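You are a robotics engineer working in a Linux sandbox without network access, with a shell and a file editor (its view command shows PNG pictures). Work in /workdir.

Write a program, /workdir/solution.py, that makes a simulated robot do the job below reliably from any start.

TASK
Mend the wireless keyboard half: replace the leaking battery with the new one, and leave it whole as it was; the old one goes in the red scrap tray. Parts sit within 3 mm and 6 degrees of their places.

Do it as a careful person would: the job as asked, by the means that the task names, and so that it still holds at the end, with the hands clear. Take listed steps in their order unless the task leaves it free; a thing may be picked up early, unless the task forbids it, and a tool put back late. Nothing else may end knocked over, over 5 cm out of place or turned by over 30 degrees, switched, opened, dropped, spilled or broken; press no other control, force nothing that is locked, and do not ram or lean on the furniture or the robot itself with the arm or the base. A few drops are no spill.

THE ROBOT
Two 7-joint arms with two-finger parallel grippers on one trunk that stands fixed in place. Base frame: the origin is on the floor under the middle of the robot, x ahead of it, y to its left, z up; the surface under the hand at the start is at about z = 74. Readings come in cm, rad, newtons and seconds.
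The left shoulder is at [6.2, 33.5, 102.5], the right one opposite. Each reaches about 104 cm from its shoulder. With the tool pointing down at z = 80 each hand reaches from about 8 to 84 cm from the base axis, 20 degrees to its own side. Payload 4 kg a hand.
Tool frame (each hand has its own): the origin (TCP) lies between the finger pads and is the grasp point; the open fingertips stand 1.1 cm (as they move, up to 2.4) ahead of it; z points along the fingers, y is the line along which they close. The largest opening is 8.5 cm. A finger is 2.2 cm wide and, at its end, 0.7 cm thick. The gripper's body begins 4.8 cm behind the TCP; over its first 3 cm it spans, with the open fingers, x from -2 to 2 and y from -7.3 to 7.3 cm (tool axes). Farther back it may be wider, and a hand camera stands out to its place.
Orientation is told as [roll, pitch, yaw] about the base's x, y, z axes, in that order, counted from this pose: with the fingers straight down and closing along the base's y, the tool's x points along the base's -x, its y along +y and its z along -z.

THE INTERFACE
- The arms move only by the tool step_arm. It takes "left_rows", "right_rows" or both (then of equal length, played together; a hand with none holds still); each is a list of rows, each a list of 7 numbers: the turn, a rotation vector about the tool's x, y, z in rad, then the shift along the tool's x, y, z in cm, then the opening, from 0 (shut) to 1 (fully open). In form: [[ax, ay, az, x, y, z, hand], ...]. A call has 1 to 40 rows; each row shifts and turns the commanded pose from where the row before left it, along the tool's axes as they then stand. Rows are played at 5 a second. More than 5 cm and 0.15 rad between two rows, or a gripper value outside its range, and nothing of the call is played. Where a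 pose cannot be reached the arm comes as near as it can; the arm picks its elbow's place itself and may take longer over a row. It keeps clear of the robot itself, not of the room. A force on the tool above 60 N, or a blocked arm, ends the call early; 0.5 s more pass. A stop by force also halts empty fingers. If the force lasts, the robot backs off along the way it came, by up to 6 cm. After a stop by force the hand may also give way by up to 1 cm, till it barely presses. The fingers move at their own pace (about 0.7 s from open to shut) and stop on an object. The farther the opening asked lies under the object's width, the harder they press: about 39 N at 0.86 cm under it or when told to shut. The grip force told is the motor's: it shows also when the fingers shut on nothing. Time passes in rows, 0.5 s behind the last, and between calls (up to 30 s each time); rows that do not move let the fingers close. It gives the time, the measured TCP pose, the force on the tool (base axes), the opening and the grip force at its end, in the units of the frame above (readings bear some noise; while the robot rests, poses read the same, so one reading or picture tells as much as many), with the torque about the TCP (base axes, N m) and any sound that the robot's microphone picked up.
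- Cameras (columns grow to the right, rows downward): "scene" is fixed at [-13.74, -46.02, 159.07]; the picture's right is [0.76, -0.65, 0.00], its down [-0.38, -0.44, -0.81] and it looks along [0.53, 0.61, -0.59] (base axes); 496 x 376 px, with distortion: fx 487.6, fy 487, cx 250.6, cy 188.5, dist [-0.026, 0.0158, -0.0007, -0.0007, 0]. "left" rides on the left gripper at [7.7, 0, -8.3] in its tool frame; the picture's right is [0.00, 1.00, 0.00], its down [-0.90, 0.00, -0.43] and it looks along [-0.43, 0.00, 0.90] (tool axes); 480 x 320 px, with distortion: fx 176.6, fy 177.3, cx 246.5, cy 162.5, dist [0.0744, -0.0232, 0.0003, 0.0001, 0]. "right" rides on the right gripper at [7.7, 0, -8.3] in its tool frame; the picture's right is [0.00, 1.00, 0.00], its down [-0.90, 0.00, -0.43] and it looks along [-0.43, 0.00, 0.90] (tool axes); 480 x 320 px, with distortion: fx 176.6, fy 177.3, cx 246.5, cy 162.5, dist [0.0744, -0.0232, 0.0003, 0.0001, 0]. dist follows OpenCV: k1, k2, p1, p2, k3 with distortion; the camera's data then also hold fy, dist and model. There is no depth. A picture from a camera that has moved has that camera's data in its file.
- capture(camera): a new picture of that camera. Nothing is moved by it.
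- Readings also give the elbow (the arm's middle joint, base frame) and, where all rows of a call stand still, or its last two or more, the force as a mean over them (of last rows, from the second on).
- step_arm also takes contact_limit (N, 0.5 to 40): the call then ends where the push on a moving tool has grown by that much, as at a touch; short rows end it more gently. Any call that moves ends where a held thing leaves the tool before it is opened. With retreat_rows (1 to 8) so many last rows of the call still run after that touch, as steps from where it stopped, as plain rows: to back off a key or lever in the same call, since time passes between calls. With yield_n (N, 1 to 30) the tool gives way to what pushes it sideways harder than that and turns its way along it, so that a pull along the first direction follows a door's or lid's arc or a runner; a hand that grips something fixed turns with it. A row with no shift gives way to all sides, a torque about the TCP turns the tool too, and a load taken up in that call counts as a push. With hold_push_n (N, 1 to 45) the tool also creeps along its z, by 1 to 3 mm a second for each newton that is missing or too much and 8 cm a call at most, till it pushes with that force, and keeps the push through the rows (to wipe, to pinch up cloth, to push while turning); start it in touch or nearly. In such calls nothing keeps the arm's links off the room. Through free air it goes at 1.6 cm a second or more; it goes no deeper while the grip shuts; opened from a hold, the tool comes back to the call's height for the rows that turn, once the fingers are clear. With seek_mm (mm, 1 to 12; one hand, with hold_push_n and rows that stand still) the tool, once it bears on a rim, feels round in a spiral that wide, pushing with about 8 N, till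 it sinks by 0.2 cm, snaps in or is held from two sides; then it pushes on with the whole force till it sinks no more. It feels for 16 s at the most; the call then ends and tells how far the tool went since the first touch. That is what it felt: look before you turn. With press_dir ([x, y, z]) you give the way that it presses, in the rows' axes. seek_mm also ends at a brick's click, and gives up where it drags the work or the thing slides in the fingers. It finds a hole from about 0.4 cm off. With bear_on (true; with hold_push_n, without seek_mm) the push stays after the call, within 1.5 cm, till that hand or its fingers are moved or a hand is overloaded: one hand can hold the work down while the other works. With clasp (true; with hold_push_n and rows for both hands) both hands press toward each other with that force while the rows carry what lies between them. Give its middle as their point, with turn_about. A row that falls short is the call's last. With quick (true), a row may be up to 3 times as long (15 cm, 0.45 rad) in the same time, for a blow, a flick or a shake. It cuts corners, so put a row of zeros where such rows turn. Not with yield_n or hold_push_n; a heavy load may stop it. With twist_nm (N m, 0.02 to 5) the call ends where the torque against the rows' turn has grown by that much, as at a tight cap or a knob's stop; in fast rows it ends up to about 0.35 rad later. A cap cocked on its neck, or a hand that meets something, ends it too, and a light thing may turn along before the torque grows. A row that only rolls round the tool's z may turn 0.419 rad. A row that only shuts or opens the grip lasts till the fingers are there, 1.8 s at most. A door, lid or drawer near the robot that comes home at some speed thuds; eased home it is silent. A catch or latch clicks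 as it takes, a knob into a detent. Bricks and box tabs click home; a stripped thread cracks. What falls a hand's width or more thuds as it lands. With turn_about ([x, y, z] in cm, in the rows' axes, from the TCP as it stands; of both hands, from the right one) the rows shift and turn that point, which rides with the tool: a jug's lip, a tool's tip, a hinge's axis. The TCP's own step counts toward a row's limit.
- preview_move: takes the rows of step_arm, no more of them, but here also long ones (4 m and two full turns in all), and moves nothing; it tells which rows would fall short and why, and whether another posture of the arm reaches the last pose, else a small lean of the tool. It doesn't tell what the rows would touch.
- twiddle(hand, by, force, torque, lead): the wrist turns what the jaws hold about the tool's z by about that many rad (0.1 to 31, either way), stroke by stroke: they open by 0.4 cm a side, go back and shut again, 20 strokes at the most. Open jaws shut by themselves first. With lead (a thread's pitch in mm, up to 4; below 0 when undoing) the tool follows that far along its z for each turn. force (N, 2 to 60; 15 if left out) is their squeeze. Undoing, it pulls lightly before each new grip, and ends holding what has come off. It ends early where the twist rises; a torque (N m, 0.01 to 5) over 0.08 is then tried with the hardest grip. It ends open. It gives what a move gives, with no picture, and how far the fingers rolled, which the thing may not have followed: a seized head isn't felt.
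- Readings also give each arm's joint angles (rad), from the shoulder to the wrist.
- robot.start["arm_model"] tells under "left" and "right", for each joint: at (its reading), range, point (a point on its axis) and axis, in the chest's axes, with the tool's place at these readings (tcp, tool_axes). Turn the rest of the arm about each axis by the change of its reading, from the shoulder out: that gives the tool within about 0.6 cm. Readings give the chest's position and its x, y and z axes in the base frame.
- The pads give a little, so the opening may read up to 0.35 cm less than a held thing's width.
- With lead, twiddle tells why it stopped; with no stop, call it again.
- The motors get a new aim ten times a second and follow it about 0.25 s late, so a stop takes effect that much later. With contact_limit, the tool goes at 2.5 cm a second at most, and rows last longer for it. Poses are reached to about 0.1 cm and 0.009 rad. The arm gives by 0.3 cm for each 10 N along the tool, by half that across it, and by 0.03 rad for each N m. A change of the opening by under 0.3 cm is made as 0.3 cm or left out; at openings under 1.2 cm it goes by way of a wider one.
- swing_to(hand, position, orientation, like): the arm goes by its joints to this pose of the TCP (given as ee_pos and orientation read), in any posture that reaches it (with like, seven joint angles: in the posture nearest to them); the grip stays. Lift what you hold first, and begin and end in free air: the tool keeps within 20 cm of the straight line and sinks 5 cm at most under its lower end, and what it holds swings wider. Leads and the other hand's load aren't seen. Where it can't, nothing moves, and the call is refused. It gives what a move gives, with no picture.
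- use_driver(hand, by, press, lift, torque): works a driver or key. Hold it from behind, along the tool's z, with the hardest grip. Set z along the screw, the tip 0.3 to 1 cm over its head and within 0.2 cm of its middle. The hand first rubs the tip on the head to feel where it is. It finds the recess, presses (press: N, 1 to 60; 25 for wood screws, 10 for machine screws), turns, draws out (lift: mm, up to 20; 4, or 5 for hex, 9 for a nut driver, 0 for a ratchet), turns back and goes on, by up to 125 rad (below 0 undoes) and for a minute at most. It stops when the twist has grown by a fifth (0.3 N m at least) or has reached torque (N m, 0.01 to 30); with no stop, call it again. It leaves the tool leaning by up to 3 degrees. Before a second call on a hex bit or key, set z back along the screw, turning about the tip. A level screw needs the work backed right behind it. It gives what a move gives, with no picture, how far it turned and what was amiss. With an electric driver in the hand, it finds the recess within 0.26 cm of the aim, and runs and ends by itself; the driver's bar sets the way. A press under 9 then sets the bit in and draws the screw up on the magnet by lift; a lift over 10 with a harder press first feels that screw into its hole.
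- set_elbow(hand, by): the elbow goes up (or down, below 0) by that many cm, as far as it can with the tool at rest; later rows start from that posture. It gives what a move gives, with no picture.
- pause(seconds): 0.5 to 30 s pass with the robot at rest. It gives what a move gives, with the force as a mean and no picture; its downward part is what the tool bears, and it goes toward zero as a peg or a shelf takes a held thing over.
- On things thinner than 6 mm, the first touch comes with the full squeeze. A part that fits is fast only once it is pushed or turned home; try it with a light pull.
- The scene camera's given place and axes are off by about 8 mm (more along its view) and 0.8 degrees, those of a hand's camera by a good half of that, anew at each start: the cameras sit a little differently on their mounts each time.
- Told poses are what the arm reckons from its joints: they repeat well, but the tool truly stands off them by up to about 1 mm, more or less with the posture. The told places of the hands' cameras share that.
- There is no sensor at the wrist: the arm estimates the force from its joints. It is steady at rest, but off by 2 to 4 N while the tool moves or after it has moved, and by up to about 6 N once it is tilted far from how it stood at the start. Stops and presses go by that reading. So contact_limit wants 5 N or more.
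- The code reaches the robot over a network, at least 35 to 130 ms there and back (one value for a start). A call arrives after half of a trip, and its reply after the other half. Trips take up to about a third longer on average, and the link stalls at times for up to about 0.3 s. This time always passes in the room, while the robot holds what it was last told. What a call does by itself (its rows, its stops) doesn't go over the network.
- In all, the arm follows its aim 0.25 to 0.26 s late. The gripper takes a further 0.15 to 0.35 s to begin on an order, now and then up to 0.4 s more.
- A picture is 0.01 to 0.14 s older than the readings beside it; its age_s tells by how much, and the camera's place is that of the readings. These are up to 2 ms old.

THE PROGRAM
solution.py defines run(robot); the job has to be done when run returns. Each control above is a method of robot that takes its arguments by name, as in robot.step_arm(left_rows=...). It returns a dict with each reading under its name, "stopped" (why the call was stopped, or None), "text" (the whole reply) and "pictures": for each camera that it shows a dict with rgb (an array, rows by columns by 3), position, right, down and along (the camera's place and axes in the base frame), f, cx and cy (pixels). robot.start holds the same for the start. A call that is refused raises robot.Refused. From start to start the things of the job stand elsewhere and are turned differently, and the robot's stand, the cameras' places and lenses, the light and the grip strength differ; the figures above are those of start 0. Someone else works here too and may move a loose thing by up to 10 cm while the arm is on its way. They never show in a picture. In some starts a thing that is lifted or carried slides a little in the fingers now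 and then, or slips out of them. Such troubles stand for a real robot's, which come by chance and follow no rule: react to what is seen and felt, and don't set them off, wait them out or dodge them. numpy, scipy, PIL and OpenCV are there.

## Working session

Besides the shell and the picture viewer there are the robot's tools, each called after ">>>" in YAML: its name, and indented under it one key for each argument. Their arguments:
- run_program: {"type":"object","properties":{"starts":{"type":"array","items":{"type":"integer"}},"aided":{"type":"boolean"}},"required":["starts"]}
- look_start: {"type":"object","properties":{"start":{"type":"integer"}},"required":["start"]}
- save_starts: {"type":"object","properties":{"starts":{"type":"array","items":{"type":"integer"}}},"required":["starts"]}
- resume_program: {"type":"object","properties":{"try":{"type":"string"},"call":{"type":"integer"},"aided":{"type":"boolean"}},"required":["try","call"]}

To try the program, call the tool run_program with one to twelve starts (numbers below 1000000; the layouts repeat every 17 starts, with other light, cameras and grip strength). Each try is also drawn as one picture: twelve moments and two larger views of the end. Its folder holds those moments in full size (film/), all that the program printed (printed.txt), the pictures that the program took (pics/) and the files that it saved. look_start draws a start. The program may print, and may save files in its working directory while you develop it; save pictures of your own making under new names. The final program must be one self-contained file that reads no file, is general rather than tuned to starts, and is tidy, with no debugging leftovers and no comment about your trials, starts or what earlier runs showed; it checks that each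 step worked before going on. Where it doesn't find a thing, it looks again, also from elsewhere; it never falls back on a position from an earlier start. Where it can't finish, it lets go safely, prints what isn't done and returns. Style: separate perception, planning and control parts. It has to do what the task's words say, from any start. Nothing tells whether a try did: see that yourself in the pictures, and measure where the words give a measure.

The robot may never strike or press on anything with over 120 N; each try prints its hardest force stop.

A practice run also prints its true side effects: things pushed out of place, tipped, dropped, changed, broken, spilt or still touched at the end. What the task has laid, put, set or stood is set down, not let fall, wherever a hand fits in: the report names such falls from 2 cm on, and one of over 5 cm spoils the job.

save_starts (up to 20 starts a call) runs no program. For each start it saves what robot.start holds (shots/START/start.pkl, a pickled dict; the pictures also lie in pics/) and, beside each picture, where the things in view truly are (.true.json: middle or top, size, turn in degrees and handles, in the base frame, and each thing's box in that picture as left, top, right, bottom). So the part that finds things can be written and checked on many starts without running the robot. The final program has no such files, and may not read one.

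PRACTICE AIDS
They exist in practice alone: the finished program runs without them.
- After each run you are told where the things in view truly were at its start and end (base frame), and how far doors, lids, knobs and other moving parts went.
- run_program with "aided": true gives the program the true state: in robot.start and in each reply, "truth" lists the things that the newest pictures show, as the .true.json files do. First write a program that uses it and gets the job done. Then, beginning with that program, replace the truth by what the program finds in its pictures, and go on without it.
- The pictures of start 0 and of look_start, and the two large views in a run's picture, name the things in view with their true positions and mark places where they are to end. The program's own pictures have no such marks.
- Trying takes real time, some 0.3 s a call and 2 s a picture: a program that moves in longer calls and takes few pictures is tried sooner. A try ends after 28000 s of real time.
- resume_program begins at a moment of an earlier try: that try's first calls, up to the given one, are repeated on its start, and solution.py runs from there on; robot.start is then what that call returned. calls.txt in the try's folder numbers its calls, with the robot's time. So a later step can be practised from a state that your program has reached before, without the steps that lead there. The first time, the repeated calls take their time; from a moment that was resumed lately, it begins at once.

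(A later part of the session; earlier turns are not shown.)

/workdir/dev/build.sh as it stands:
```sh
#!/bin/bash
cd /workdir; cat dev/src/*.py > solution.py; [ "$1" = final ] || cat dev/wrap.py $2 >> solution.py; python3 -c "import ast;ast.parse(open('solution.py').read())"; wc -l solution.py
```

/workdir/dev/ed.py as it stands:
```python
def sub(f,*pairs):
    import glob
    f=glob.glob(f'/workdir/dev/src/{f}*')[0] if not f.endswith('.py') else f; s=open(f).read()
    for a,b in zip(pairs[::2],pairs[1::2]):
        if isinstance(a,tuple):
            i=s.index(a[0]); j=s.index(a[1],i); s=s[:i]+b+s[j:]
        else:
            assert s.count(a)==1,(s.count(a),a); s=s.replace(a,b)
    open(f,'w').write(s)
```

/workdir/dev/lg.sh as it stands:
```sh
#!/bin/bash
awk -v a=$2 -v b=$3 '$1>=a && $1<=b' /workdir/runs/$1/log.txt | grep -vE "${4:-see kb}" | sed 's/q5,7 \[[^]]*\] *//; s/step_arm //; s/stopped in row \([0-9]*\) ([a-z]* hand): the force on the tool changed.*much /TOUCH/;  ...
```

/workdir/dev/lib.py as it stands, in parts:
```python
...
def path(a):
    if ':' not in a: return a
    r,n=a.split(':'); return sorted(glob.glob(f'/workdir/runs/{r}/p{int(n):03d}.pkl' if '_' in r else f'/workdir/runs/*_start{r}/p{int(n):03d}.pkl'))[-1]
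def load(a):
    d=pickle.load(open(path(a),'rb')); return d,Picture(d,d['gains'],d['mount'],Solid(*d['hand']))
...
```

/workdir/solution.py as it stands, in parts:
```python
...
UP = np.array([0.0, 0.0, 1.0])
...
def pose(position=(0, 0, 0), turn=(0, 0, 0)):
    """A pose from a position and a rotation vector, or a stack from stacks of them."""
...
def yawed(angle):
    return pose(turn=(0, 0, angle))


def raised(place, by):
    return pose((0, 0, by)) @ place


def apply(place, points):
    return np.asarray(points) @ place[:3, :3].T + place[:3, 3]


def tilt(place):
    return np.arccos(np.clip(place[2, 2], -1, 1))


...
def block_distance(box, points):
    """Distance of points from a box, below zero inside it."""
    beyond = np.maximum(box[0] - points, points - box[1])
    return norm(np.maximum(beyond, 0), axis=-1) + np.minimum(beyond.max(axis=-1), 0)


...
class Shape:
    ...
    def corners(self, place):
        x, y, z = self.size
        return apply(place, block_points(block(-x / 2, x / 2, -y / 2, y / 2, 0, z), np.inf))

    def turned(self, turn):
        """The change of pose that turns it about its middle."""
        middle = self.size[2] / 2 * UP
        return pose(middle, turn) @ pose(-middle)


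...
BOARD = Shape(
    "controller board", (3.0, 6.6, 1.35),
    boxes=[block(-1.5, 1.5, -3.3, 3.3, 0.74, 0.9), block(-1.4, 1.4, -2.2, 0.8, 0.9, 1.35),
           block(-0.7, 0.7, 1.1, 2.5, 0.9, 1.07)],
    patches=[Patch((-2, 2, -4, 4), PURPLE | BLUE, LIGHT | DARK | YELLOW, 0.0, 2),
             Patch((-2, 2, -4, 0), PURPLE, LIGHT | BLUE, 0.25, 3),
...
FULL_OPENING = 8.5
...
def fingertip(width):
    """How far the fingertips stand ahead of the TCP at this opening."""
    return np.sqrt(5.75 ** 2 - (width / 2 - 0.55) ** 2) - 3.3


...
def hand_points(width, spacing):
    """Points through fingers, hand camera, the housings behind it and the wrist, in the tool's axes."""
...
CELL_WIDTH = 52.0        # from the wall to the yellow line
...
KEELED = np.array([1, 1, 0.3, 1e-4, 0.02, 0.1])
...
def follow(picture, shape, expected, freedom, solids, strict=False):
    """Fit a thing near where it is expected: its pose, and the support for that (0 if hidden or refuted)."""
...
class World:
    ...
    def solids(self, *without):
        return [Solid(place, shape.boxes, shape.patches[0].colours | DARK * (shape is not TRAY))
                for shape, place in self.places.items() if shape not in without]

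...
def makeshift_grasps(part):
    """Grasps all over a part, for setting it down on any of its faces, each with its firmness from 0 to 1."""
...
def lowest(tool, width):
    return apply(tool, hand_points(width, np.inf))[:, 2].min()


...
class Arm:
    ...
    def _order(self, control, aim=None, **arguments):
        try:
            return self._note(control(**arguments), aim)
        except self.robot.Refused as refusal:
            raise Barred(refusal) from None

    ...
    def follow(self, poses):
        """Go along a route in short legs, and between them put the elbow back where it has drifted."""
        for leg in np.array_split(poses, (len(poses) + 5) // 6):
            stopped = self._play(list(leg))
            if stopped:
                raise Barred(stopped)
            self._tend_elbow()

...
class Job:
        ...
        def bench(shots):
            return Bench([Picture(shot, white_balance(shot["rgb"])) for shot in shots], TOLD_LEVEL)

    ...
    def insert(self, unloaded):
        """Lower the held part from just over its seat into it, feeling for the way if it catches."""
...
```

```bash
cd /workdir/dev && ./lg.sh 037_start2026 135 235 "capture|set_elbow|travel/follow|see " 170
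```

```text
143 229 hold new [ 0.33 -0.03 0.12 -0.63 -2.02 1.15] seat [ 0.29 -0.04 2.46 -0.6 -1.91 1.21] SLID
144 231 bring/put/probe [52.09 22.06 79.2] -151 F [-0.2 -0.5 0.1] w 3.0 
145 231 hold new [-0.03 0.01 0.03 0.57 0.33 -0.16] seat [-0.04 -0.02 0.77 0.67 0.32 -0.49] 
146 232 insert/align/probe [52.1 22.09 79.05] -150 F [1.6 -1.0 1.0] w 3.0 
147 235 put/insert/probe [52.16 22.12 78.49] -150 F [-0.1 -0.7 0.7] w 3.0 stopped in row 11 (left hand): the force on the tool changed by as muc 
148 237 put/insert/probe [52.14 22.13 78.49] -150 F [1.1 -1.0 1.7] w 3.0 TOUCH
149 237 hold new [ 0.02 -0. 0.02 -0.09 0.07 0.05] seat [ 0.01 0.03 0.06 -0.02 -0.15 -0.03] 
150 239 put/let_go/set_opening [52.15 22.12 78.49] -151 F [1.0 -1.2 1.0] w 4.28 
151 240 put/let_go/move [52.11 22.13 80.18] -151 F [0.5 -0.7 1.3] w 4.28 
152 240 CHECK new kb True [-0. -0. -0. -0. 0. -0.01] False
152 240 CHECK new kb True [-0. -0. -0. -0. 0. -0.01] False
152 240 STEP board kb
152 240 grasp board lean 0 axis 0 stance 0 tool 0 gap 0.65 final True
153 242 travel/rise/move [52.12 22.11 82.47] -151 F [0.3 -0.6 -0.3] w 4.28 
160 252 pick/grip/probe [56.64 34.24 78.21] 120 F [0.6 -0.5 1.6] w 4.28 
161 252 !! Setback the controller board has moved
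161 252 grasp board lean 0 axis 0 stance 0 tool 0 gap 0.65 final True
162 260 travel/rise/move [56.67 34.21 82.61] 120 F [0.4 -0.6 1.8] w 4.28 
166 265 pick/grip/probe [55.55 39.64 78.23] 119 F [-0.1 -1.6 -0.6] w 4.28 
168 268 pick/grip/probe [55.53 39.66 76.73] 119 F [1.0 -0.4 0.3] w 4.28 
169 269 pick/grip/set_opening [55.53 39.62 76.76] 119 F [0.7 0.2 1.5] w 3.0 
170 272 pick/rise/move [55.6 39.58 80.85] 119 F [-0.7 -0.6 -0.1] w 3.0 
171 272 hold board [ 0.14 -0.01 0.05 -0.38 0.29 -0. ] 
178 281 hold board [ 0.03 -0.04 -0.37 0.88 -0.27 0.06] seat [ 0.04 -0.02 1.05 0.91 -0.29 -0.1 ] SLID
179 282 bring/put/probe [52.13 22.03 80.49] -150 F [0.2 -1.1 1.0] w 2.89 
180 282 hold board [ 0.01 0.01 0. 0.25 -0.35 0.05] seat [ 0.03 -0. 0.79 0.26 -0.19 0. ] 
181 284 insert/align/probe [52.18 22.01 80.38] -150 F [0.9 0.1 4.0] w 2.89 
182 284 insert/align/probe [52.17 22.02 80.38] -150 F [1.8 0.1 3.6] w 2.89 
183 285 insert/align/probe [52.17 22.02 80.38] -150 F [2.1 0.1 3.8] w 2.89 
184 286 insert/align/probe [52.16 22.11 80.31] -150 F [1.4 -0.9 2.5] w 2.89 
185 287 insert/align/probe [52.16 22.12 80.3] -150 F [1.1 -0.7 2.4] w 2.89 
186 289 put/insert/probe [52.22 22.13 80.02] -150 F [1.5 -0.1 1.6] w 2.89 TOUCH
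187 291 put/insert/probe [52.22 22.12 80.02] -150 F [0.7 -0.6 1.3] w 2.89 TOUCH
188 291 hold board [0.03 0. 0.02 0.28 0.35 0.09] seat [0.01 0.09 0.33 0.17 0.53 0.03] 
189 292 insert/align/probe [52.16 22.11 80.2] -150 F [2.6 1.0 -1.2] w 2.89 
190 293 insert/align/probe [52.13 22.09 80.31] -150 F [2.9 1.1 1.1] w 2.89 
191 295 put/insert/probe [52.11 22.07 80.35] -150 F [0.9 -0.5 -0.2] w 2.89 TOUCH
192 296 put/insert/probe [52.1 22.06 80.35] -150 F [0.7 -0.6 0.2] w 2.89 TOUCH
193 296 hold board [-0.02 0. -0. -0.17 -0.06 -0.12] seat [-0.02 -0.05 0.68 -0.27 -0.21 -0.03] 
194 298 insert/align/probe [52.14 22.07 80.31] -150 F [0.7 -0.1 2.8] w 2.89 
195 298 insert/align/probe [52.1 22.02 80.36] -150 F [1.7 0.2 2.3] w 2.89 
196 299 insert/align/probe [52.1 22.02 80.36] -150 F [1.8 0.4 2.7] w 2.89 
197 300 insert/align/probe [52.11 22.04 80.35] -150 F [1.2 0.6 2.6] w 2.89 
198 302 put/insert/probe [52.11 22.05 80.34] -150 F [0.6 -0.5 1.9] w 2.89 TOUCH
199 303 put/insert/probe [52.11 22.05 80.35] -150 F [0.6 -0.8 2.6] w 2.89 TOUCH
200 303 hold board [ 0. -0. 0.01 -0.15 0.12 0.08] seat [ 0.01 -0.02 0.68 -0.33 -0.02 0.07] 
201 305 insert/align/probe [52.1 22.1 80.34] -150 F [2.6 0.1 3.0] w 2.89 
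202 306 insert/align/probe [52.14 22.11 80.31] -150 F [1.8 1.1 2.5] w 2.89 
203 306 insert/align/probe [52.14 22.11 80.31] -150 F [1.9 1.2 2.2] w 2.89 
204 307 insert/align/probe [52.14 22.1 80.31] -150 F [1.9 1.1 2.1] w 2.89 
205 308 insert/align/probe [52.12 22.09 80.33] -150 F [3.3 0.3 2.7] w 2.89 
206 310 put/insert/probe [52.12 22.07 80.33] -150 F [1.7 1.0 -0.2] w 2.89 TOUCH
207 311 put/insert/probe [52.12 22.07 80.34] -150 F [0.6 -0.4 -0.1] w 2.89 TOUCH
208 328 put/insert/feel_in [52.19 22.07 79.96] -150 F [2.7 1.6 7.8] w 2.89 ['the left tool went since the first touch: [0.07 0.0 -0.35]']
209 329 insert/ease_off/move [52.2 22.08 79.97] -150 F [2.0 2.2 2.8] w 2.89 
210 329 hold board [ 0.03 -0.01 0.05 -0. -0.12 -0.05] seat [ 0.07 0.08 0.33 -0.16 -0.24 0.17] 
211 331 insert/align/probe [52.17 22.06 80.01] -150 F [4.5 1.5 -0.4] w 2.89 
212 332 insert/align/probe [52.08 22.01 80.17] -150 F [4.8 0.2 -0.1] w 2.89 
213 332 insert/align/probe [52.08 22.01 80.18] -150 F [4.7 0.1 0.1] w 2.89 
214 333 insert/align/probe [52.08 22.01 80.18] -150 F [4.6 0.1 0.2] w 2.89 
215 334 insert/align/probe [52.08 22.01 80.18] -150 F [4.7 0.1 0.2] w 2.89 
216 336 put/insert/probe [52.06 22.01 80.18] -150 F [2.3 -0.4 -0.3] w 2.89 TOUCH
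217 338 put/insert/probe [52.08 22.01 80.01] -150 F [2.9 -0.6 1.2] w 2.89 TOUCH
218 339 put/insert/probe [52.08 22.01 80.02] -150 F [3.0 0.0 1.7] w 2.89 TOUCH
219 357 put/insert/feel_in [52.04 22.04 79.98] -150 F [3.7 -1.6 9.5] w 2.93 ['the left tool went since the first touch: [-0.03 0.02 -0.01]']
220 357 insert/ease_off/move [52.04 22.05 79.99] -150 F [3.9 -1.7 6.6] w 2.93 
221 357 hold board [-0.02 0.01 -0.05 0.36 0.39 -0.59] seat [-0.03 -0.06 0.3 0.04 -0.1 -0.48] 
222 359 insert/push_home/move [52.04 22.05 79.99] -150 F [3.0 -1.7 8.7] w 2.93 
223 359 insert/push_home/move [52.04 22.05 79.98] -150 F [3.3 -1.6 12.3] w 2.93 
224 360 insert/push_home/move [52.04 22.05 79.96] -150 F [2.3 -1.4 16.2] w 2.93 
225 361 insert/push_home/move [52.08 22.05 79.86] -150 F [2.6 -0.7 17.7] w 2.93 ['heard: snap']
226 362 put/ease_off/move [52.08 22.05 79.86] -150 F [4.1 -0.9 9.2] w 2.93 
227 364 put/let_go/set_opening [52.09 22.04 79.87] -150 F [1.2 0.3 0.8] w 4.31 
228 365 put/let_go/move [51.87 22.17 80.93] -150 F [1.8 -1.1 -0.4] w 4.31 
229 365 CHECK board kb True [ 0.03 -0.03 -0.03 0. 0. 0.01] True
229 365 CHECK board kb True [ 0.03 -0.03 -0.03 0. 0. 0.01] True
229 365 STEP guard kb
229 365 grasp guard lean 0 axis 0 stance 0 tool 0 gap 0.65 final True
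230 367 travel/rise/move [51.82 22.09 83.32] -150 F [-0.3 0.1 0.0] w 4.31 
233 372 pick/approach/set_opening [43.44 13.31 83.23] -149 F [-0.3 -0.4 1.1] w 5.93 
235 374 pick/grip/probe [43.42 13.48 79.35] -149 F [0.2 -1.0 0.4] w 5.87 
```

```bash
cd /workdir/dev && python3 - <<'E'
from ed import sub
sub('30',
'''    fits = [follow(picture, BOARD, raised(board, 0.3) @ BOARD.turned((0, roll, 0)), KEELED, solids) for roll in (-0.45, 0.45)]
''',
'''    fits = [follow(picture, BOARD, raised(board, 0.3) @ BOARD.turned((0, roll, 0)), KEELED, solids)
            for roll in (-0.45, 0.45)]
''',
'''        gaps = [block_distance(box, apply(inv(place), points)) for place, boxes, _ in self.solids(part) for box in boxes]
''',
'''        gaps = [block_distance(box, apply(inv(place), points))
                for place, boxes, _ in self.solids(part) for box in boxes]
''')
sub('40',
'''    return [grasp._replace(hold=yawed(turn) @ grasp.hold, skew=turn) for grasp in grasps(part) for turn in (-skew, skew)]
''',
'''    return [grasp._replace(hold=yawed(turn) @ grasp.hold, skew=turn)
            for grasp in grasps(part) for turn in (-skew, skew)]
''',
'''    """Makeshift grasps for a part at this pose over the table; if it is to be turned up, those that do most for that first."""
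''',
'''    """Makeshift grasps for a part at this pose over the table, the best first.

    If the part is to be turned up, those rank highest that do most for that.
    """
''',
'''                + 0.1 * norm(apply(grasp.hold, fingertip(grasp.span) * UP)[:2]) + 0.05 * part.corners(grasp.stance)[:, 2].max()
                + 3 * turn_up * tilt(grasp.stance))
''',
'''                + 0.1 * norm(apply(grasp.hold, fingertip(grasp.span) * UP)[:2])
                + 0.05 * part.corners(grasp.stance)[:, 2].max() + 3 * turn_up * tilt(grasp.stance))
''',
'''    usable = [entry for entry in makeshift_grasps(part)
              if tilt(entry[0].stance) < tilt(place) + np.pi / 4 and lowest(place @ entry[0].hold, entry[0].span) > 0.15]
''',
'''    usable = [(grasp, firmness) for grasp, firmness in makeshift_grasps(part)
              if tilt(grasp.stance) < tilt(place) + np.pi / 4 and lowest(place @ grasp.hold, grasp.span) > 0.15]
''',
'''    overlap = (part.corners(tool @ inv(grasp.hold)) @ way).max() - (apply(tool, hand_points(grasp.span, np.inf)) @ way).min()
    return pose((overlap + by) * way) @ tool
''',
'''    part_top = (part.corners(tool @ inv(grasp.hold)) @ way).max()
    finger_ends = (apply(tool, hand_points(grasp.span, np.inf)) @ way).min()
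    return pose((part_top - finger_ends + by) * way) @ tool
''',
'''        spots = apply(bench.frame, [(x, y, 0) for x in (7, bench.depth - 8) for y in np.linspace(-10, -CELL_WIDTH - 4, 4)])
''',
'''        spots = apply(bench.frame, [(x, y, 0) for x in (7, bench.depth - 8)
                                    for y in np.linspace(-10, -CELL_WIDTH - 4, 4)])
''')
sub('50',
'''        options[f"{self.hand}_rows"] = [np.r_[step[3:], step[:3], self.opening / FULL_OPENING].tolist() for step in steps]
        return self._order(self.robot.step_arm, poses[-1], **options)
''',
'''        rows = [np.r_[step[3:], step[:3], self.opening / FULL_OPENING].tolist() for step in steps]
        return self._order(self.robot.step_arm, poses[-1], **{f"{self.hand}_rows": rows}, **options)
''')
sub('60',
'''        part, world, planner = self.held, self.world, self.planner
        for _ in range(5):
            place = planner.berth''',
'''        part, planner = self.held, self.planner
        for _ in range(5):
            place = planner.berth''',
'''        self.held = None
        self.taken = None ''',
'''        self.picture = None      # the newest one of the hand camera
        self.held = None
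        self.taken = None ''',
'''        """Lower the fingers round a part, with a last look on the way, and shut them. Returns whether they have it."""
''',
'''        """Lower the fingers round a part, with a last look on the way, and shut them. Returns whether they have it.

        A skewed grasp only slides the part out to where the next one can come at it squarely.
        """
''')
E
cd /workdir && dev/build.sh final && awk 'length>120 {print FNR": "length}' solution.py; grep -nE "truth|open\(|pickle|print\(|start ?[0-9]|trial|debug|TODO|\brun [0-9]" solution.py; python3 - <<'E'
import re
s=open('/workdir/solution.py').read()
print([s.count('\n',0,m.start())+1 for m in re.finditer(r'\n\n\n\n',s)], 'trailing', len(re.findall(r'[ \t]+\n',s)), repr(s[-40:]))
for m in re.finditer(r'[^\n]\n(\n?)(def |class |@|# ====)',s):
    n=s.count('\n',0,m.start())+1; L=s.split('\n')
    if not L[n-1].startswith(('#','@')): print(n,L[n-1][:60])
E
cd /tmp && python3 -c "import sys; sys.dont_write_bytecode=True; sys.path.insert(0,'/workdir'); import solution; print('ok')"
```

```text
1871 solution.py
1190:        def in_the_open(tool):
1197:            stops = [start] + aside * [in_the_open(start)] + hub + aside * [in_the_open(goal)] + [goal]
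1867:        print("The battery is replaced and the keyboard is whole.")
1869:        print(f"Stopped: {reason}. Not done: {'; '.join(step[0] for step in remaining)}.")
[] trailing 0 '}.")\n    if job:\n        job.withdraw()\n'
ok
```

>>> run_program:
  starts: [3000,3001,3002,3003,3004,3005,3006,3007,3008,3009,3010,3011]

```text
start 3000: the program ran to its end; ended at 301 s after 213 calls; force stops 0; side effects: none; picture: runs/038_start3000/film.png
truly, at the start (base frame, cm): wireless keyboard half middle [55.0, 23.9, 75.5], turned -80.0 degrees; new battery middle [45.5, 41.6, 74.5], turned 88.0 degrees; controller guard middle [56.0, 18.4, 77.1], turned -80.0 degrees; red scrap tray top [60.0, 5.0, 74.4], turned -90.0 degrees; macro pad board middle [51.8, -17.0, 76.4], turned -89.0 degrees; red scrap tray middle [60.0, 5.0, 75.2], turned -90.0 degrees; board rest middle [56.5, -17.0, 74.7], turned -90.0 degrees; four-key switch plate middle [61.2, -17.0, 75.7], turned -91.0 degrees
truly, at the end (base frame, cm): wireless keyboard half middle [55.0, 23.9, 75.5], turned -80.0 degrees; controller guard middle [56.0, 18.4, 77.1], turned -80.0 degrees; leaking battery middle [59.9, 5.0, 74.9], turned -90.0 degrees; red scrap tray top [60.0, 5.0, 74.4], turned -90.0 degrees; red scrap tray middle [60.0, 5.0, 75.2], turned -90.0 degrees; battery leaflet middle [78.0, 23.6, 87.3], turned -92.0 degrees; macro pad base middle [60.0, -37.5, 75.7], turned -90.0 degrees; macro pad leaflet middle [78.7, -35.5, 87.3], turned -90.0 degrees; macro pad board middle [51.8, -17.0, 76.4], turned -89.0 degrees; board rest middle [56.5, -17.0, 74.7], turned -90.0 degrees; four-key switch plate middle [61.2, -17.0, 75.7], turned -91.0 degrees
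The battery is replaced and the keyboard is whole.

start 3001: the program ran to its end; ended at 251 s after 177 calls; force stops 0; side effects: none; picture: runs/038_start3001/film.png
truly, at the start (base frame, cm): wireless keyboard half middle [44.7, 26.9, 75.5], turned -93.0 degrees; new battery middle [48.2, 44.5, 74.5], turned 92.0 degrees; controller guard middle [44.4, 21.3, 77.1], turned -93.0 degrees; red scrap tray top [50.0, 10.0, 74.4], turned -90.0 degrees; macro pad board middle [41.8, -12.0, 76.4], turned -89.0 degrees; board rest middle [46.5, -12.0, 74.7], turned -90.0 degrees; red scrap tray middle [50.0, 10.0, 75.2], turned -90.0 degrees; four-key switch plate middle [51.2, -12.0, 75.7], turned -91.0 degrees; battery leaflet middle [66.3, 28.4, 87.3], turned -89.0 degrees
truly, at the end (base frame, cm): wireless keyboard half middle [44.7, 26.9, 75.5], turned -93.0 degrees; controller guard middle [44.4, 21.3, 77.1], turned -93.0 degrees; leaking battery middle [50.0, 10.1, 74.9], turned -90.0 degrees; red scrap tray top [50.0, 10.0, 74.4], turned -90.0 degrees; red scrap tray middle [50.0, 10.0, 75.2], turned -90.0 degrees; battery leaflet middle [66.3, 28.4, 87.3], turned -89.0 degrees; macro pad leaflet middle [68.7, -30.5, 87.3], turned -90.0 degrees; macro pad base middle [50.0, -32.5, 75.7], turned -90.0 degrees; macro pad board middle [41.8, -12.0, 76.4], turned -89.0 degrees; board rest middle [46.5, -12.0, 74.7], turned -90.0 degrees; four-key switch plate middle [51.2, -12.0, 75.7], turned -91.0 degrees
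The battery is replaced and the keyboard is whole.

start 3002: the program ran to its end; ended at 253 s after 190 calls; force stops 0; side effects: none; picture: runs/038_start3002/film.png
truly, at the start (base frame, cm): wireless keyboard half middle [48.9, 29.0, 75.5], turned -83.0 degrees; new battery middle [61.4, 24.3, 74.5], turned 145.0 degrees; controller guard middle [49.5, 23.5, 77.1], turned -83.0 degrees; red scrap tray top [60.0, 10.0, 74.4], turned -90.0 degrees; macro pad board middle [51.8, -12.0, 76.4], turned -89.0 degrees; board rest middle [56.5, -12.0, 74.7], turned -90.0 degrees; red scrap tray middle [60.0, 10.0, 75.2], turned -90.0 degrees; four-key switch plate middle [61.2, -12.0, 75.7], turned -91.0 degrees
truly, at the end (base frame, cm): wireless keyboard half middle [48.9, 29.0, 75.5], turned -83.0 degrees; controller guard middle [49.5, 23.5, 77.1], turned -83.0 degrees; leaking battery middle [59.9, 10.2, 74.9], turned -90.0 degrees; red scrap tray top [60.0, 10.0, 74.4], turned -90.0 degrees; red scrap tray middle [60.0, 10.0, 75.2], turned -90.0 degrees; battery leaflet middle [77.0, 22.9, 87.3], turned -93.0 degrees; macro pad base middle [60.0, -32.5, 75.7], turned -90.0 degrees; macro pad leaflet middle [78.7, -30.5, 87.3], turned -90.0 degrees; macro pad board middle [51.8, -12.0, 76.4], turned -89.0 degrees; board rest middle [56.5, -12.0, 74.7], turned -90.0 degrees; four-key switch plate middle [61.2, -12.0, 75.7], turned -91.0 degrees
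The battery is replaced and the keyboard is whole.

start 3003: the program ran to its end; ended at 254 s after 190 calls; force stops 0; side effects: none; picture: runs/038_start3003/film.png
truly, at the start (base frame, cm): wireless keyboard half middle [54.1, 21.6, 75.5], turned -100.0 degrees; new battery middle [49.5, 36.1, 74.5], turned 46.0 degrees; controller guard middle [53.1, 16.1, 77.1], turned -100.0 degrees; red scrap tray top [55.0, 5.0, 74.4], turned -90.0 degrees; macro pad board middle [46.8, -17.0, 76.4], turned -89.0 degrees; board rest middle [51.5, -17.0, 74.7], turned -90.0 degrees; four-key switch plate middle [56.2, -17.0, 75.7], turned -91.0 degrees; red scrap tray middle [55.0, 5.0, 75.2], turned -90.0 degrees; battery leaflet middle [72.1, 21.9, 87.3], turned -90.0 degrees
truly, at the end (base frame, cm): wireless keyboard half middle [54.1, 21.6, 75.5], turned -100.0 degrees; controller guard middle [53.1, 16.1, 77.1], turned -100.0 degrees; leaking battery middle [54.9, 4.9, 74.9], turned -90.0 degrees; red scrap tray top [55.0, 5.0, 74.4], turned -90.0 degrees; red scrap tray middle [55.0, 5.0, 75.2], turned -90.0 degrees; battery leaflet middle [72.1, 21.9, 87.3], turned -90.0 degrees; macro pad base middle [55.0, -37.5, 75.7], turned -90.0 degrees; macro pad leaflet middle [73.7, -35.5, 87.3], turned -90.0 degrees; four-key switch plate middle [56.2, -17.0, 75.7], turned -91.0 degrees; board rest middle [51.5, -17.0, 74.7], turned -90.0 degrees; macro pad board middle [46.8, -17.0, 76.4], turned -89.0 degrees
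The battery is replaced and the keyboard is whole.

start 3004: the program ran to its end; ended at 273 s after 182 calls; force stops 0; side effects: none; picture: runs/038_start3004/film.png
truly, at the start (base frame, cm): wireless keyboard half middle [65.4, 33.7, 75.5], turned -100.0 degrees; new battery middle [64.0, 48.4, 74.5], turned -141.0 degrees; controller guard middle [64.5, 28.2, 77.1], turned -100.0 degrees; red scrap tray top [65.0, 15.0, 74.4], turned -90.0 degrees; macro pad board middle [56.8, -7.0, 76.4], turned -89.0 degrees; board rest middle [61.5, -7.0, 74.7], turned -90.0 degrees; four-key switch plate middle [66.2, -7.0, 75.7], turned -91.0 degrees
truly, at the end (base frame, cm): wireless keyboard half middle [65.4, 33.7, 75.5], turned -100.0 degrees; controller guard middle [64.5, 28.2, 77.1], turned -100.0 degrees; leaking battery middle [64.8, 15.2, 74.9], turned -91.0 degrees; red scrap tray top [65.0, 15.0, 74.4], turned -90.0 degrees; red scrap tray middle [65.0, 15.0, 75.2], turned -90.0 degrees; battery leaflet middle [83.8, 33.0, 87.3], turned -90.0 degrees; four-key switch plate middle [66.2, -7.0, 75.7], turned -91.0 degrees; macro pad base middle [65.0, -27.5, 75.7], turned -90.0 degrees; board rest middle [61.5, -7.0, 74.7], turned -90.0 degrees; macro pad board middle [56.8, -7.0, 76.4], turned -89.0 degrees; macro pad leaflet middle [83.7, -25.5, 87.3], turned -90.0 degrees
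The battery is replaced and the keyboard is whole.

start 3005: the program ran to its end; ended at 249 s after 186 calls; force stops 0; side effects: none; picture: runs/038_start3005/film.png
truly, at the start (base frame, cm): wireless keyboard half middle [49.8, 33.2, 75.5], turned -126.0 degrees; new battery middle [54.4, 50.4, 74.5], turned 86.0 degrees; controller guard middle [46.5, 28.7, 77.1], turned -126.0 degrees; red scrap tray top [55.0, 15.0, 74.4], turned -90.0 degrees; red scrap tray middle [55.0, 15.0, 75.2], turned -90.0 degrees; macro pad board middle [46.8, -7.0, 76.4], turned -89.0 degrees; board rest middle [51.5, -7.0, 74.7], turned -90.0 degrees; four-key switch plate middle [56.2, -7.0, 75.7], turned -91.0 degrees; battery leaflet middle [72.2, 32.6, 87.3], turned -89.0 degrees
truly, at the end (base frame, cm): wireless keyboard half middle [49.8, 33.2, 75.5], turned -126.0 degrees; controller guard middle [46.5, 28.7, 77.1], turned -126.0 degrees; red scrap tray middle [55.0, 15.0, 75.2], turned -90.0 degrees; battery leaflet middle [72.2, 32.6, 87.3], turned -89.0 degrees; macro pad leaflet middle [73.7, -25.5, 87.3], turned -90.0 degrees; macro pad base middle [55.0, -27.5, 75.7], turned -90.0 degrees; macro pad board middle [46.8, -7.0, 76.4], turned -89.0 degrees; board rest middle [51.5, -7.0, 74.7], turned -90.0 degrees; four-key switch plate middle [56.2, -7.0, 75.7], turned -91.0 degrees
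The battery is replaced and the keyboard is whole.

start 3006: the program ran to its end; ended at 231 s after 174 calls; force stops 0; side effects: none; picture: runs/038_start3006/film.png
truly, at the start (base frame, cm): wireless keyboard half middle [47.6, 23.2, 75.5], turned -96.0 degrees; new battery middle [58.1, 28.4, 74.5], turned 82.0 degrees; controller guard middle [47.1, 17.6, 77.1], turned -96.0 degrees; red scrap tray top [55.0, 5.0, 74.4], turned -90.0 degrees; macro pad board middle [46.8, -17.0, 76.4], turned -89.0 degrees; red scrap tray middle [55.0, 5.0, 75.2], turned -90.0 degrees; board rest middle [51.5, -17.0, 74.7], turned -90.0 degrees; four-key switch plate middle [56.2, -17.0, 75.7], turned -91.0 degrees
truly, at the end (base frame, cm): wireless keyboard half middle [47.6, 23.2, 75.5], turned -96.0 degrees; controller guard middle [47.1, 17.6, 77.1], turned -96.0 degrees; leaking battery middle [54.7, 5.1, 74.9], turned -90.0 degrees; red scrap tray top [55.0, 5.0, 74.4], turned -90.0 degrees; red scrap tray middle [55.0, 5.0, 75.2], turned -90.0 degrees; battery leaflet middle [73.4, 22.0, 87.3], turned -90.0 degrees; macro pad leaflet middle [73.7, -35.5, 87.3], turned -90.0 degrees; macro pad base middle [55.0, -37.5, 75.7], turned -90.0 degrees; macro pad board middle [46.8, -17.0, 76.4], turned -89.0 degrees; board rest middle [51.5, -17.0, 74.7], turned -90.0 degrees; four-key switch plate middle [56.2, -17.0, 75.7], turned -91.0 degrees
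The battery is replaced and the keyboard is whole.

start 3007: the program ran to its end; ended at 293 s after 214 calls; force stops 0; side effects: none; picture: runs/038_start3007/film.png
truly, at the start (base frame, cm): wireless keyboard half middle [53.3, 26.2, 75.5], turned -65.0 degrees; new battery middle [48.6, 43.9, 74.5], turned 35.0 degrees; controller guard middle [55.6, 21.1, 77.1], turned -65.0 degrees; red scrap tray top [55.0, 5.0, 74.4], turned -90.0 degrees; macro pad board middle [46.8, -17.0, 76.4], turned -89.0 degrees; red scrap tray middle [55.0, 5.0, 75.2], turned -90.0 degrees; board rest middle [51.5, -17.0, 74.7], turned -90.0 degrees; four-key switch plate middle [56.2, -17.0, 75.7], turned -91.0 degrees; battery leaflet middle [73.7, 22.5, 87.3], turned -90.0 degrees
truly, at the end (base frame, cm): wireless keyboard half middle [53.3, 26.2, 75.5], turned -65.0 degrees; controller guard middle [55.7, 21.1, 77.1], turned -65.0 degrees; leaking battery middle [55.0, 5.1, 74.9], turned -90.0 degrees; red scrap tray top [55.0, 5.0, 74.4], turned -90.0 degrees; battery leaflet middle [73.7, 22.5, 87.3], turned -90.0 degrees; red scrap tray middle [55.0, 5.0, 75.2], turned -90.0 degrees; macro pad base middle [55.0, -37.5, 75.7], turned -90.0 degrees; macro pad leaflet middle [73.7, -35.5, 87.3], turned -90.0 degrees; macro pad board middle [46.8, -17.0, 76.4], turned -89.0 degrees; four-key switch plate middle [56.2, -17.0, 75.7], turned -91.0 degrees; board rest middle [51.5, -17.0, 74.7], turned -90.0 degrees
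The battery is replaced and the keyboard is whole.

start 3008: the program ran to its end; ended at 243 s after 177 calls; force stops 0; side effects: none; picture: runs/038_start3008/film.png
truly, at the start (base frame, cm): wireless keyboard half middle [50.9, 22.1, 75.5], turned -118.0 degrees; new battery middle [53.8, 37.2, 74.5], turned -44.0 degrees; controller guard middle [48.3, 17.2, 77.1], turned -118.0 degrees; red scrap tray top [55.0, 5.0, 74.4], turned -90.0 degrees; macro pad board middle [46.8, -17.0, 76.4], turned -89.0 degrees; board rest middle [51.5, -17.0, 74.7], turned -90.0 degrees; red scrap tray middle [55.0, 5.0, 75.2], turned -90.0 degrees; four-key switch plate middle [56.2, -17.0, 75.7], turned -91.0 degrees; battery leaflet middle [71.8, 17.6, 87.3], turned -89.0 degrees
truly, at the end (base frame, cm): wireless keyboard half middle [50.9, 22.1, 75.5], turned -118.0 degrees; controller guard middle [48.3, 17.2, 77.1], turned -118.0 degrees; leaking battery middle [55.0, 5.1, 74.9], turned 180.0 degrees; red scrap tray top [55.0, 5.0, 74.4], turned -90.0 degrees; red scrap tray middle [55.0, 5.0, 75.2], turned -90.0 degrees; battery leaflet middle [71.8, 17.6, 87.3], turned -89.0 degrees; macro pad base middle [55.0, -37.5, 75.7], turned -90.0 degrees; macro pad leaflet middle [73.7, -35.5, 87.3], turned -90.0 degrees; macro pad board middle [46.8, -17.0, 76.4], turned -89.0 degrees; board rest middle [51.5, -17.0, 74.7], turned -90.0 degrees; four-key switch plate middle [56.2, -17.0, 75.7], turned -91.0 degrees
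The battery is replaced and the keyboard is whole.

start 3009: the program ran to its end; ended at 279 s after 204 calls; force stops 0; side effects: none; picture: runs/038_start3009/film.png
truly, at the start (base frame, cm): wireless keyboard half middle [54.0, 21.4, 75.5], turned -78.0 degrees; new battery middle [57.4, 43.4, 74.5], turned -102.0 degrees; controller guard middle [55.1, 15.9, 77.1], turned -78.0 degrees; red scrap tray top [55.0, 5.0, 74.4], turned -90.0 degrees; macro pad board middle [46.8, -17.0, 76.4], turned -89.0 degrees; red scrap tray middle [55.0, 5.0, 75.2], turned -90.0 degrees; board rest middle [51.5, -17.0, 74.7], turned -90.0 degrees; four-key switch plate middle [56.2, -17.0, 75.7], turned -91.0 degrees
truly, at the end (base frame, cm): wireless keyboard half middle [54.0, 21.4, 75.5], turned -78.0 degrees; controller guard middle [55.1, 15.9, 77.1], turned -78.0 degrees; leaking battery middle [54.8, 5.1, 74.9], turned -90.0 degrees; red scrap tray top [55.0, 5.0, 74.4], turned -90.0 degrees; red scrap tray middle [55.0, 5.0, 75.2], turned -90.0 degrees; battery leaflet middle [73.7, 22.5, 87.3], turned -90.0 degrees; macro pad base middle [55.0, -37.5, 75.7], turned -90.0 degrees; macro pad leaflet middle [73.7, -35.5, 87.3], turned -90.0 degrees; macro pad board middle [46.8, -17.0, 76.4], turned -89.0 degrees; four-key switch plate middle [56.2, -17.0, 75.7], turned -91.0 degrees; board rest middle [51.5, -17.0, 74.7], turned -90.0 degrees
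The battery is replaced and the keyboard is whole.

start 3010: the program ran to its end; ended at 315 s after 224 calls; force stops 0; side effects: none; picture: runs/038_start3010/film.png
truly, at the start (base frame, cm): wireless keyboard half middle [49.8, 24.7, 75.5], turned -42.0 degrees; new battery middle [43.6, 43.0, 74.5], turned -31.0 degrees; controller guard middle [54.0, 21.0, 77.1], turned -42.0 degrees; red scrap tray top [55.0, 5.0, 74.4], turned -90.0 degrees; macro pad board middle [46.8, -17.0, 76.4], turned -89.0 degrees; red scrap tray middle [55.0, 5.0, 75.2], turned -90.0 degrees; board rest middle [51.5, -17.0, 74.7], turned -90.0 degrees; four-key switch plate middle [56.2, -17.0, 75.7], turned -91.0 degrees
truly, at the end (base frame, cm): wireless keyboard half middle [49.8, 24.7, 75.5], turned -42.0 degrees; controller guard middle [54.0, 21.0, 77.1], turned -42.0 degrees; leaking battery middle [54.8, 5.1, 74.9], turned -90.0 degrees; red scrap tray top [55.0, 5.0, 74.4], turned -90.0 degrees; battery leaflet middle [73.0, 21.0, 87.3], turned -91.0 degrees; red scrap tray middle [55.0, 5.0, 75.2], turned -90.0 degrees; macro pad base middle [55.0, -37.5, 75.7], turned -90.0 degrees; macro pad leaflet middle [73.7, -35.5, 87.3], turned -90.0 degrees; macro pad board middle [46.8, -17.0, 76.4], turned -89.0 degrees; four-key switch plate middle [56.2, -17.0, 75.7], turned -91.0 degrees; board rest middle [51.5, -17.0, 74.7], turned -90.0 degrees
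The battery is replaced and the keyboard is whole.

start 3011: the program ran to its end; ended at 279 s after 204 calls; force stops 0; side effects: none; picture: runs/038_start3011/film.png
truly, at the start (base frame, cm): wireless keyboard half middle [52.7, 21.1, 75.5], turned -97.0 degrees; new battery middle [55.0, 40.9, 74.5], turned 10.0 degrees; controller guard middle [52.0, 15.5, 77.1], turned -97.0 degrees; red scrap tray top [60.0, 5.0, 74.4], turned -90.0 degrees; macro pad board middle [51.8, -17.0, 76.4], turned -89.0 degrees; red scrap tray middle [60.0, 5.0, 75.2], turned -90.0 degrees; board rest middle [56.5, -17.0, 74.7], turned -90.0 degrees; four-key switch plate middle [61.2, -17.0, 75.7], turned -91.0 degrees
truly, at the end (base frame, cm): wireless keyboard half middle [52.7, 21.1, 75.5], turned -97.0 degrees; controller guard middle [52.0, 15.5, 77.1], turned -97.0 degrees; leaking battery middle [59.9, 5.1, 74.9], turned -91.0 degrees; red scrap tray top [60.0, 5.0, 74.4], turned -90.0 degrees; red scrap tray middle [60.0, 5.0, 75.2], turned -90.0 degrees; battery leaflet middle [78.4, 26.0, 87.3], turned -89.0 degrees; macro pad base middle [60.0, -37.5, 75.7], turned -90.0 degrees; macro pad leaflet middle [78.7, -35.5, 87.3], turned -90.0 degrees; macro pad board middle [51.8, -17.0, 76.4], turned -89.0 degrees; board rest middle [56.5, -17.0, 74.7], turned -90.0 degrees; four-key switch plate middle [61.2, -17.0, 75.7], turned -91.0 degrees
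The battery is replaced and the keyboard is whole.
```

```bash
cd /workdir/runs/038_start3005 && ls . pics film | head -120 | tr '\n' ' '; echo; sed -n '60,75p' calls.txt | cut -c1-260; cat printed.txt; ls pics/*.json | tail -1 | xargs cat | cut -c1-600
```

```text
.: calls.txt film film.png pics printed.txt solution.py  film: 00_0s.png 01_27s.png 02_43s.png 03_61s.png 04_79s.png 05_101s.png 06_113s.png 07_134s.png 08_159s.png 09_188s.png 10_221s.png 11_249s.png  pics: 000_left.json 000_left.png 000_right.json 000_right.png 000_scene.json 000_scene.png 006_left.json 006_left.png 010_left.json 010_left.png 015_left.json 015_left.png 024_left.json 024_left.png 030_left.json 030_left.png 039_left.json 039_left.png 041_left.json 041_left.png 046_left.json 046_left.png 049_left.json 049_left.png 056_left.json 056_left.png 061_left.json 061_left.png 063_left.json 063_left.png 068_left.json 068_left.png 073_left.json 073_left.png 080_left.json 080_left.png 085_left.json 085_left.png 087_left.json 087_left.png 092_left.json 092_left.png 097_left.json 097_left.png 104_left.json 104_left.png 111_left.json 111_left.png 113_left.json 113_left.png 118_left.json 118_left.png 133_left.json 133_left.png 135_left.json 135_left.png 144_left.json 144_left.png 148_left.json 148_left.png 152_left.json 152_left.png 154_left.json 154_left.png 159_left.json 159_left.png 162_left.json 162_left.png 164_left.json 164_left.png 174_left.json 174_left.png 183_left.json 183_left.png 187_left.json 187_left.png 190_left.json 190_left.png 194_left.json 194_left.png 196_left.json 196_left.png 198_left.json 198_left.png 207_left.json 207_left.png 216_left.json 216_left.png 
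60 96.8 s step_arm
61 100.6 s step_arm
62 101.9 s step_arm
63 103.6 s step_arm
64 104.6 s step_arm
65 104.6 s capture
66 106.5 s step_arm
67 108.1 s step_arm
68 109.4 s step_arm
69 109.5 s capture
70 111.4 s step_arm
71 111.5 s capture
72 113.0 s step_arm
73 114.8 s step_arm
74 116.3 s step_arm
75 116.4 s capture
The battery is replaced and the keyboard is whole.
{"position": [52.45, 24.3, 89.59], "right": [-0.5935, -0.8049, 0.0012], "down": [-0.7272, 0.5368, 0.4279], "along": [-0.345, 0.253, -0.9039], "f": 176.6, "cx": 246.5, "cy": 162.5, "fy": 177.3, "dist": [0.0744, -0.0232, 0.0003, 0.0001, 0], "model": "radial", "age_s": 0.034}
```

View /workdir/runs/038_start3005/film.png

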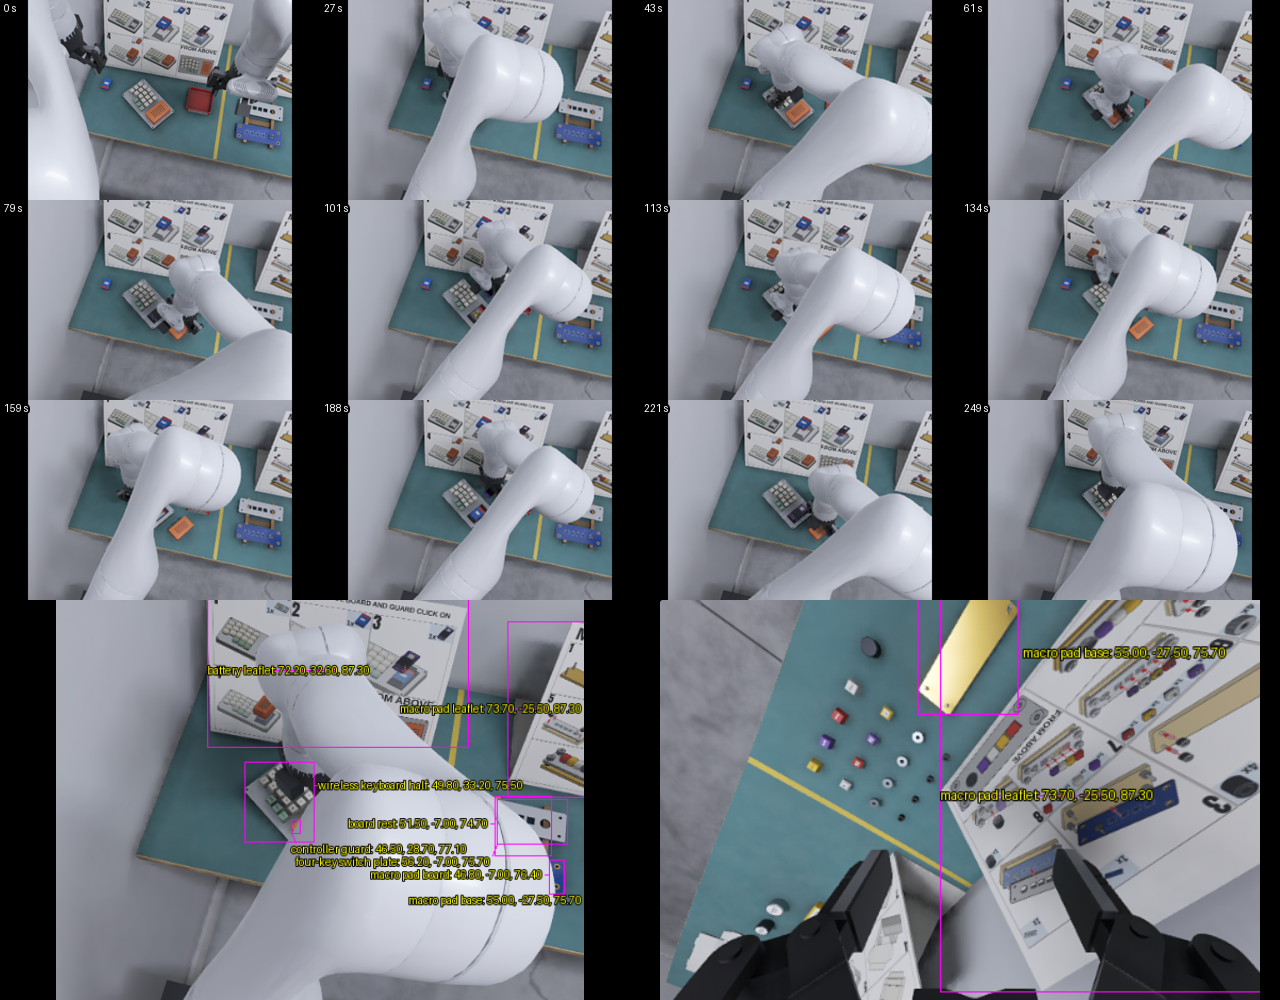

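```bash
cd /workdir && cat > dev/mont.py <<'E'
import sys,glob,cv2,numpy as np
d=sys.argv[1]; fs=[f for f in sorted(glob.glob(f'/workdir/runs/{d}/pics/*.png')) if not f.split('/')[-1].startswith('000')]
fs=fs[int(sys.argv[2]):]
W,H,C=240,160,6
im=[cv2.putText(cv2.resize(cv2.imread(f),(W,H),interpolation=cv2.INTER_AREA),f.split('/')[-1][:3],(3,14),0,0.5,(0,255,255),1) for f in fs]
im+=[np.zeros((H,W,3),np.uint8)]*(-len(im)%C)
cv2.imwrite('/workdir/dev/m.png',np.vstack([np.hstack(im[i:i+C]) for i in range(0,len(im),C)]))
E
python3 dev/mont.py 038_start3005 11
```

```text
(no output)
```

View /workdir/dev/m.png

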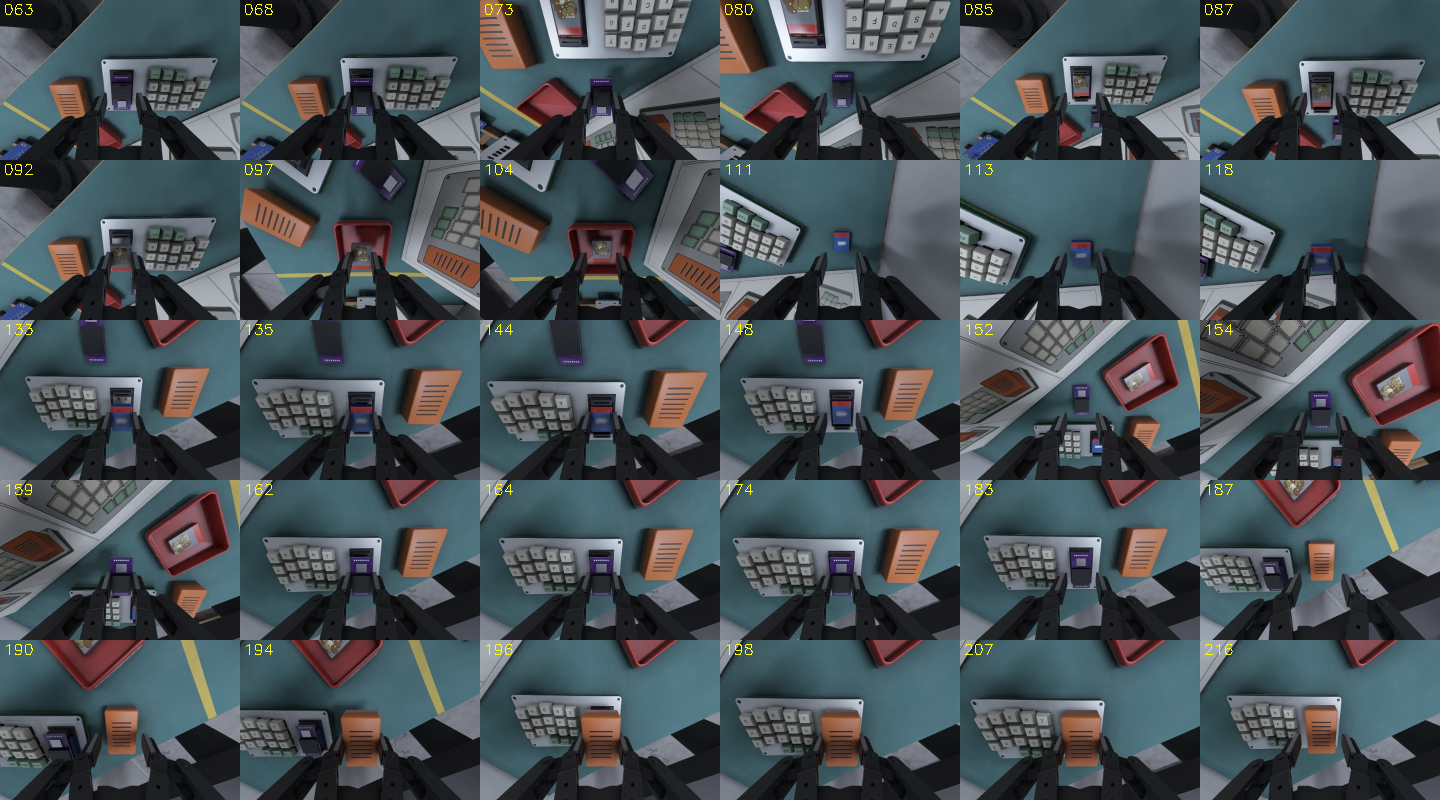

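```bash
cd /workdir && cat > dev/audit.py <<'E'
# offline audit of unlogged tries: TCP path at the pictures, and top views of the bay
import sys,glob,json,cv2,numpy as np
sys.dont_write_bytecode=True
run=sys.argv[1]
KB={8:(55.0,23.9,-80),9:(44.7,26.9,-93),10:(48.9,29.0,-83),11:(54.1,21.6,-100),12:(65.4,33.7,-100),13:(49.8,33.2,-126),14:(47.6,23.2,-96),15:(53.3,26.2,-65),16:(50.9,22.1,-118),0:(54.0,21.4,-78),1:(49.8,24.7,-42),2:(52.7,21.1,-97),3:(49.3,27.0,-60),4:(36.4,25.1,-79),5:(73.5,-9.4,-143),6:(57.8,22.8,-67)}
KB.update(eval(sys.argv[2]) if len(sys.argv)>2 else {})
cols=[]
for d in sorted(glob.glob(f'runs/{run}_*')):
    s=int(d.split('start')[1]); kx,ky,a=KB[s%17]; a=np.radians(a); ex=np.array([np.cos(a),np.sin(a),0]); ey=np.array([-np.sin(a),np.cos(a),0])
    seat=np.array([kx,ky,77.0])+5.6*ex
    seq=[]
    for f in sorted(glob.glob(d+'/pics/*.json'))[3:]:
        j=json.load(open(f)); r,dn,al,p=(np.array(j[k]) for k in('right','down','along','position'))
        tx=-0.9*dn-0.43*al; tz=-0.43*dn+0.9*al; tcp=p-7.7*tx+8.3*tz
        seq.append((f,j,tcp,np.linalg.norm((tcp+2*tz-seat)[:2])<1.6 and tcp[2]<84))
    visits=[]
    for i,e in enumerate(seq):
        if e[3]:
            if i and seq[i-1][3]: visits[-1].append(i)
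            else: visits.append([i])
    high=[i for i,e in enumerate(seq) if i>=visits[0][0] and e[2][2]>84.1]
    print(s,len(seq),'pics; visits to the bay',[len(v) for v in visits],'search views',[(i,round(float(seq[i][2][2]),1)) for i in high])
    def top(i):
        f,j,_,_=seq[i]; u,v=np.meshgrid(np.linspace(-3.2,3.2,118),np.linspace(4.8,-4.8,176)); P=seat+u[...,None]*ex+v[...,None]*ey
        L=(P-j['position'])@np.array([j['right'],j['down'],j['along']]).T
        px=cv2.projectPoints(L.reshape(-1,3),np.zeros(3),np.zeros(3),np.array([[j['f'],0,j['cx']],[0,j['fy'],j['cy']],[0,0,1.]]),np.array(j['dist'],float))[0].reshape(*u.shape,2)
        return cv2.copyMakeBorder(cv2.remap(cv2.imread(f[:-4]+'png'),px.astype(np.float32),None,cv2.INTER_CUBIC),0,2,0,2,0)
    c=np.vstack([top(visits[1][0]),top(visits[2][0]),top(visits[-3][-1]),top(visits[-2][-1]),top(visits[-1][-1])])
    c=np.uint8(255*(c/255)**0.75); cv2.putText(c,str(s),(3,13),0,0.45,(0,0,255),1); cols.append(c)
cv2.imwrite('dev/m.png',np.hstack(cols))
E
python3 dev/audit.py 038
```

```text
3000 46 pics; visits to the bay [3, 3, 3, 4, 4, 4] search views []
3001 42 pics; visits to the bay [3, 3, 3, 5, 4, 4] search views []
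3002 44 pics; visits to the bay [3, 3, 3, 4, 4, 4] search views [(28, 93.0), (29, 93.0)]
3003 42 pics; visits to the bay [3, 3, 3, 5, 4, 4] search views []
3004 41 pics; visits to the bay [3, 3, 3, 4, 4, 4] search views []
3005 41 pics; visits to the bay [3, 3, 3, 4, 4, 4] search views []
3006 41 pics; visits to the bay [3, 3, 3, 4, 4, 4] search views []
3007 49 pics; visits to the bay [3, 3, 3, 4, 5, 4] search views [(26, 93.0)]
3008 41 pics; visits to the bay [3, 3, 3, 4, 4, 4] search views []
3009 48 pics; visits to the bay [3, 3, 3, 4, 4, 4] search views [(26, 93.0)]
3010 50 pics; visits to the bay [3, 3, 3, 4, 4, 4] search views [(36, 93.0)]
3011 46 pics; visits to the bay [3, 3, 3, 4, 4, 4] search views []
```

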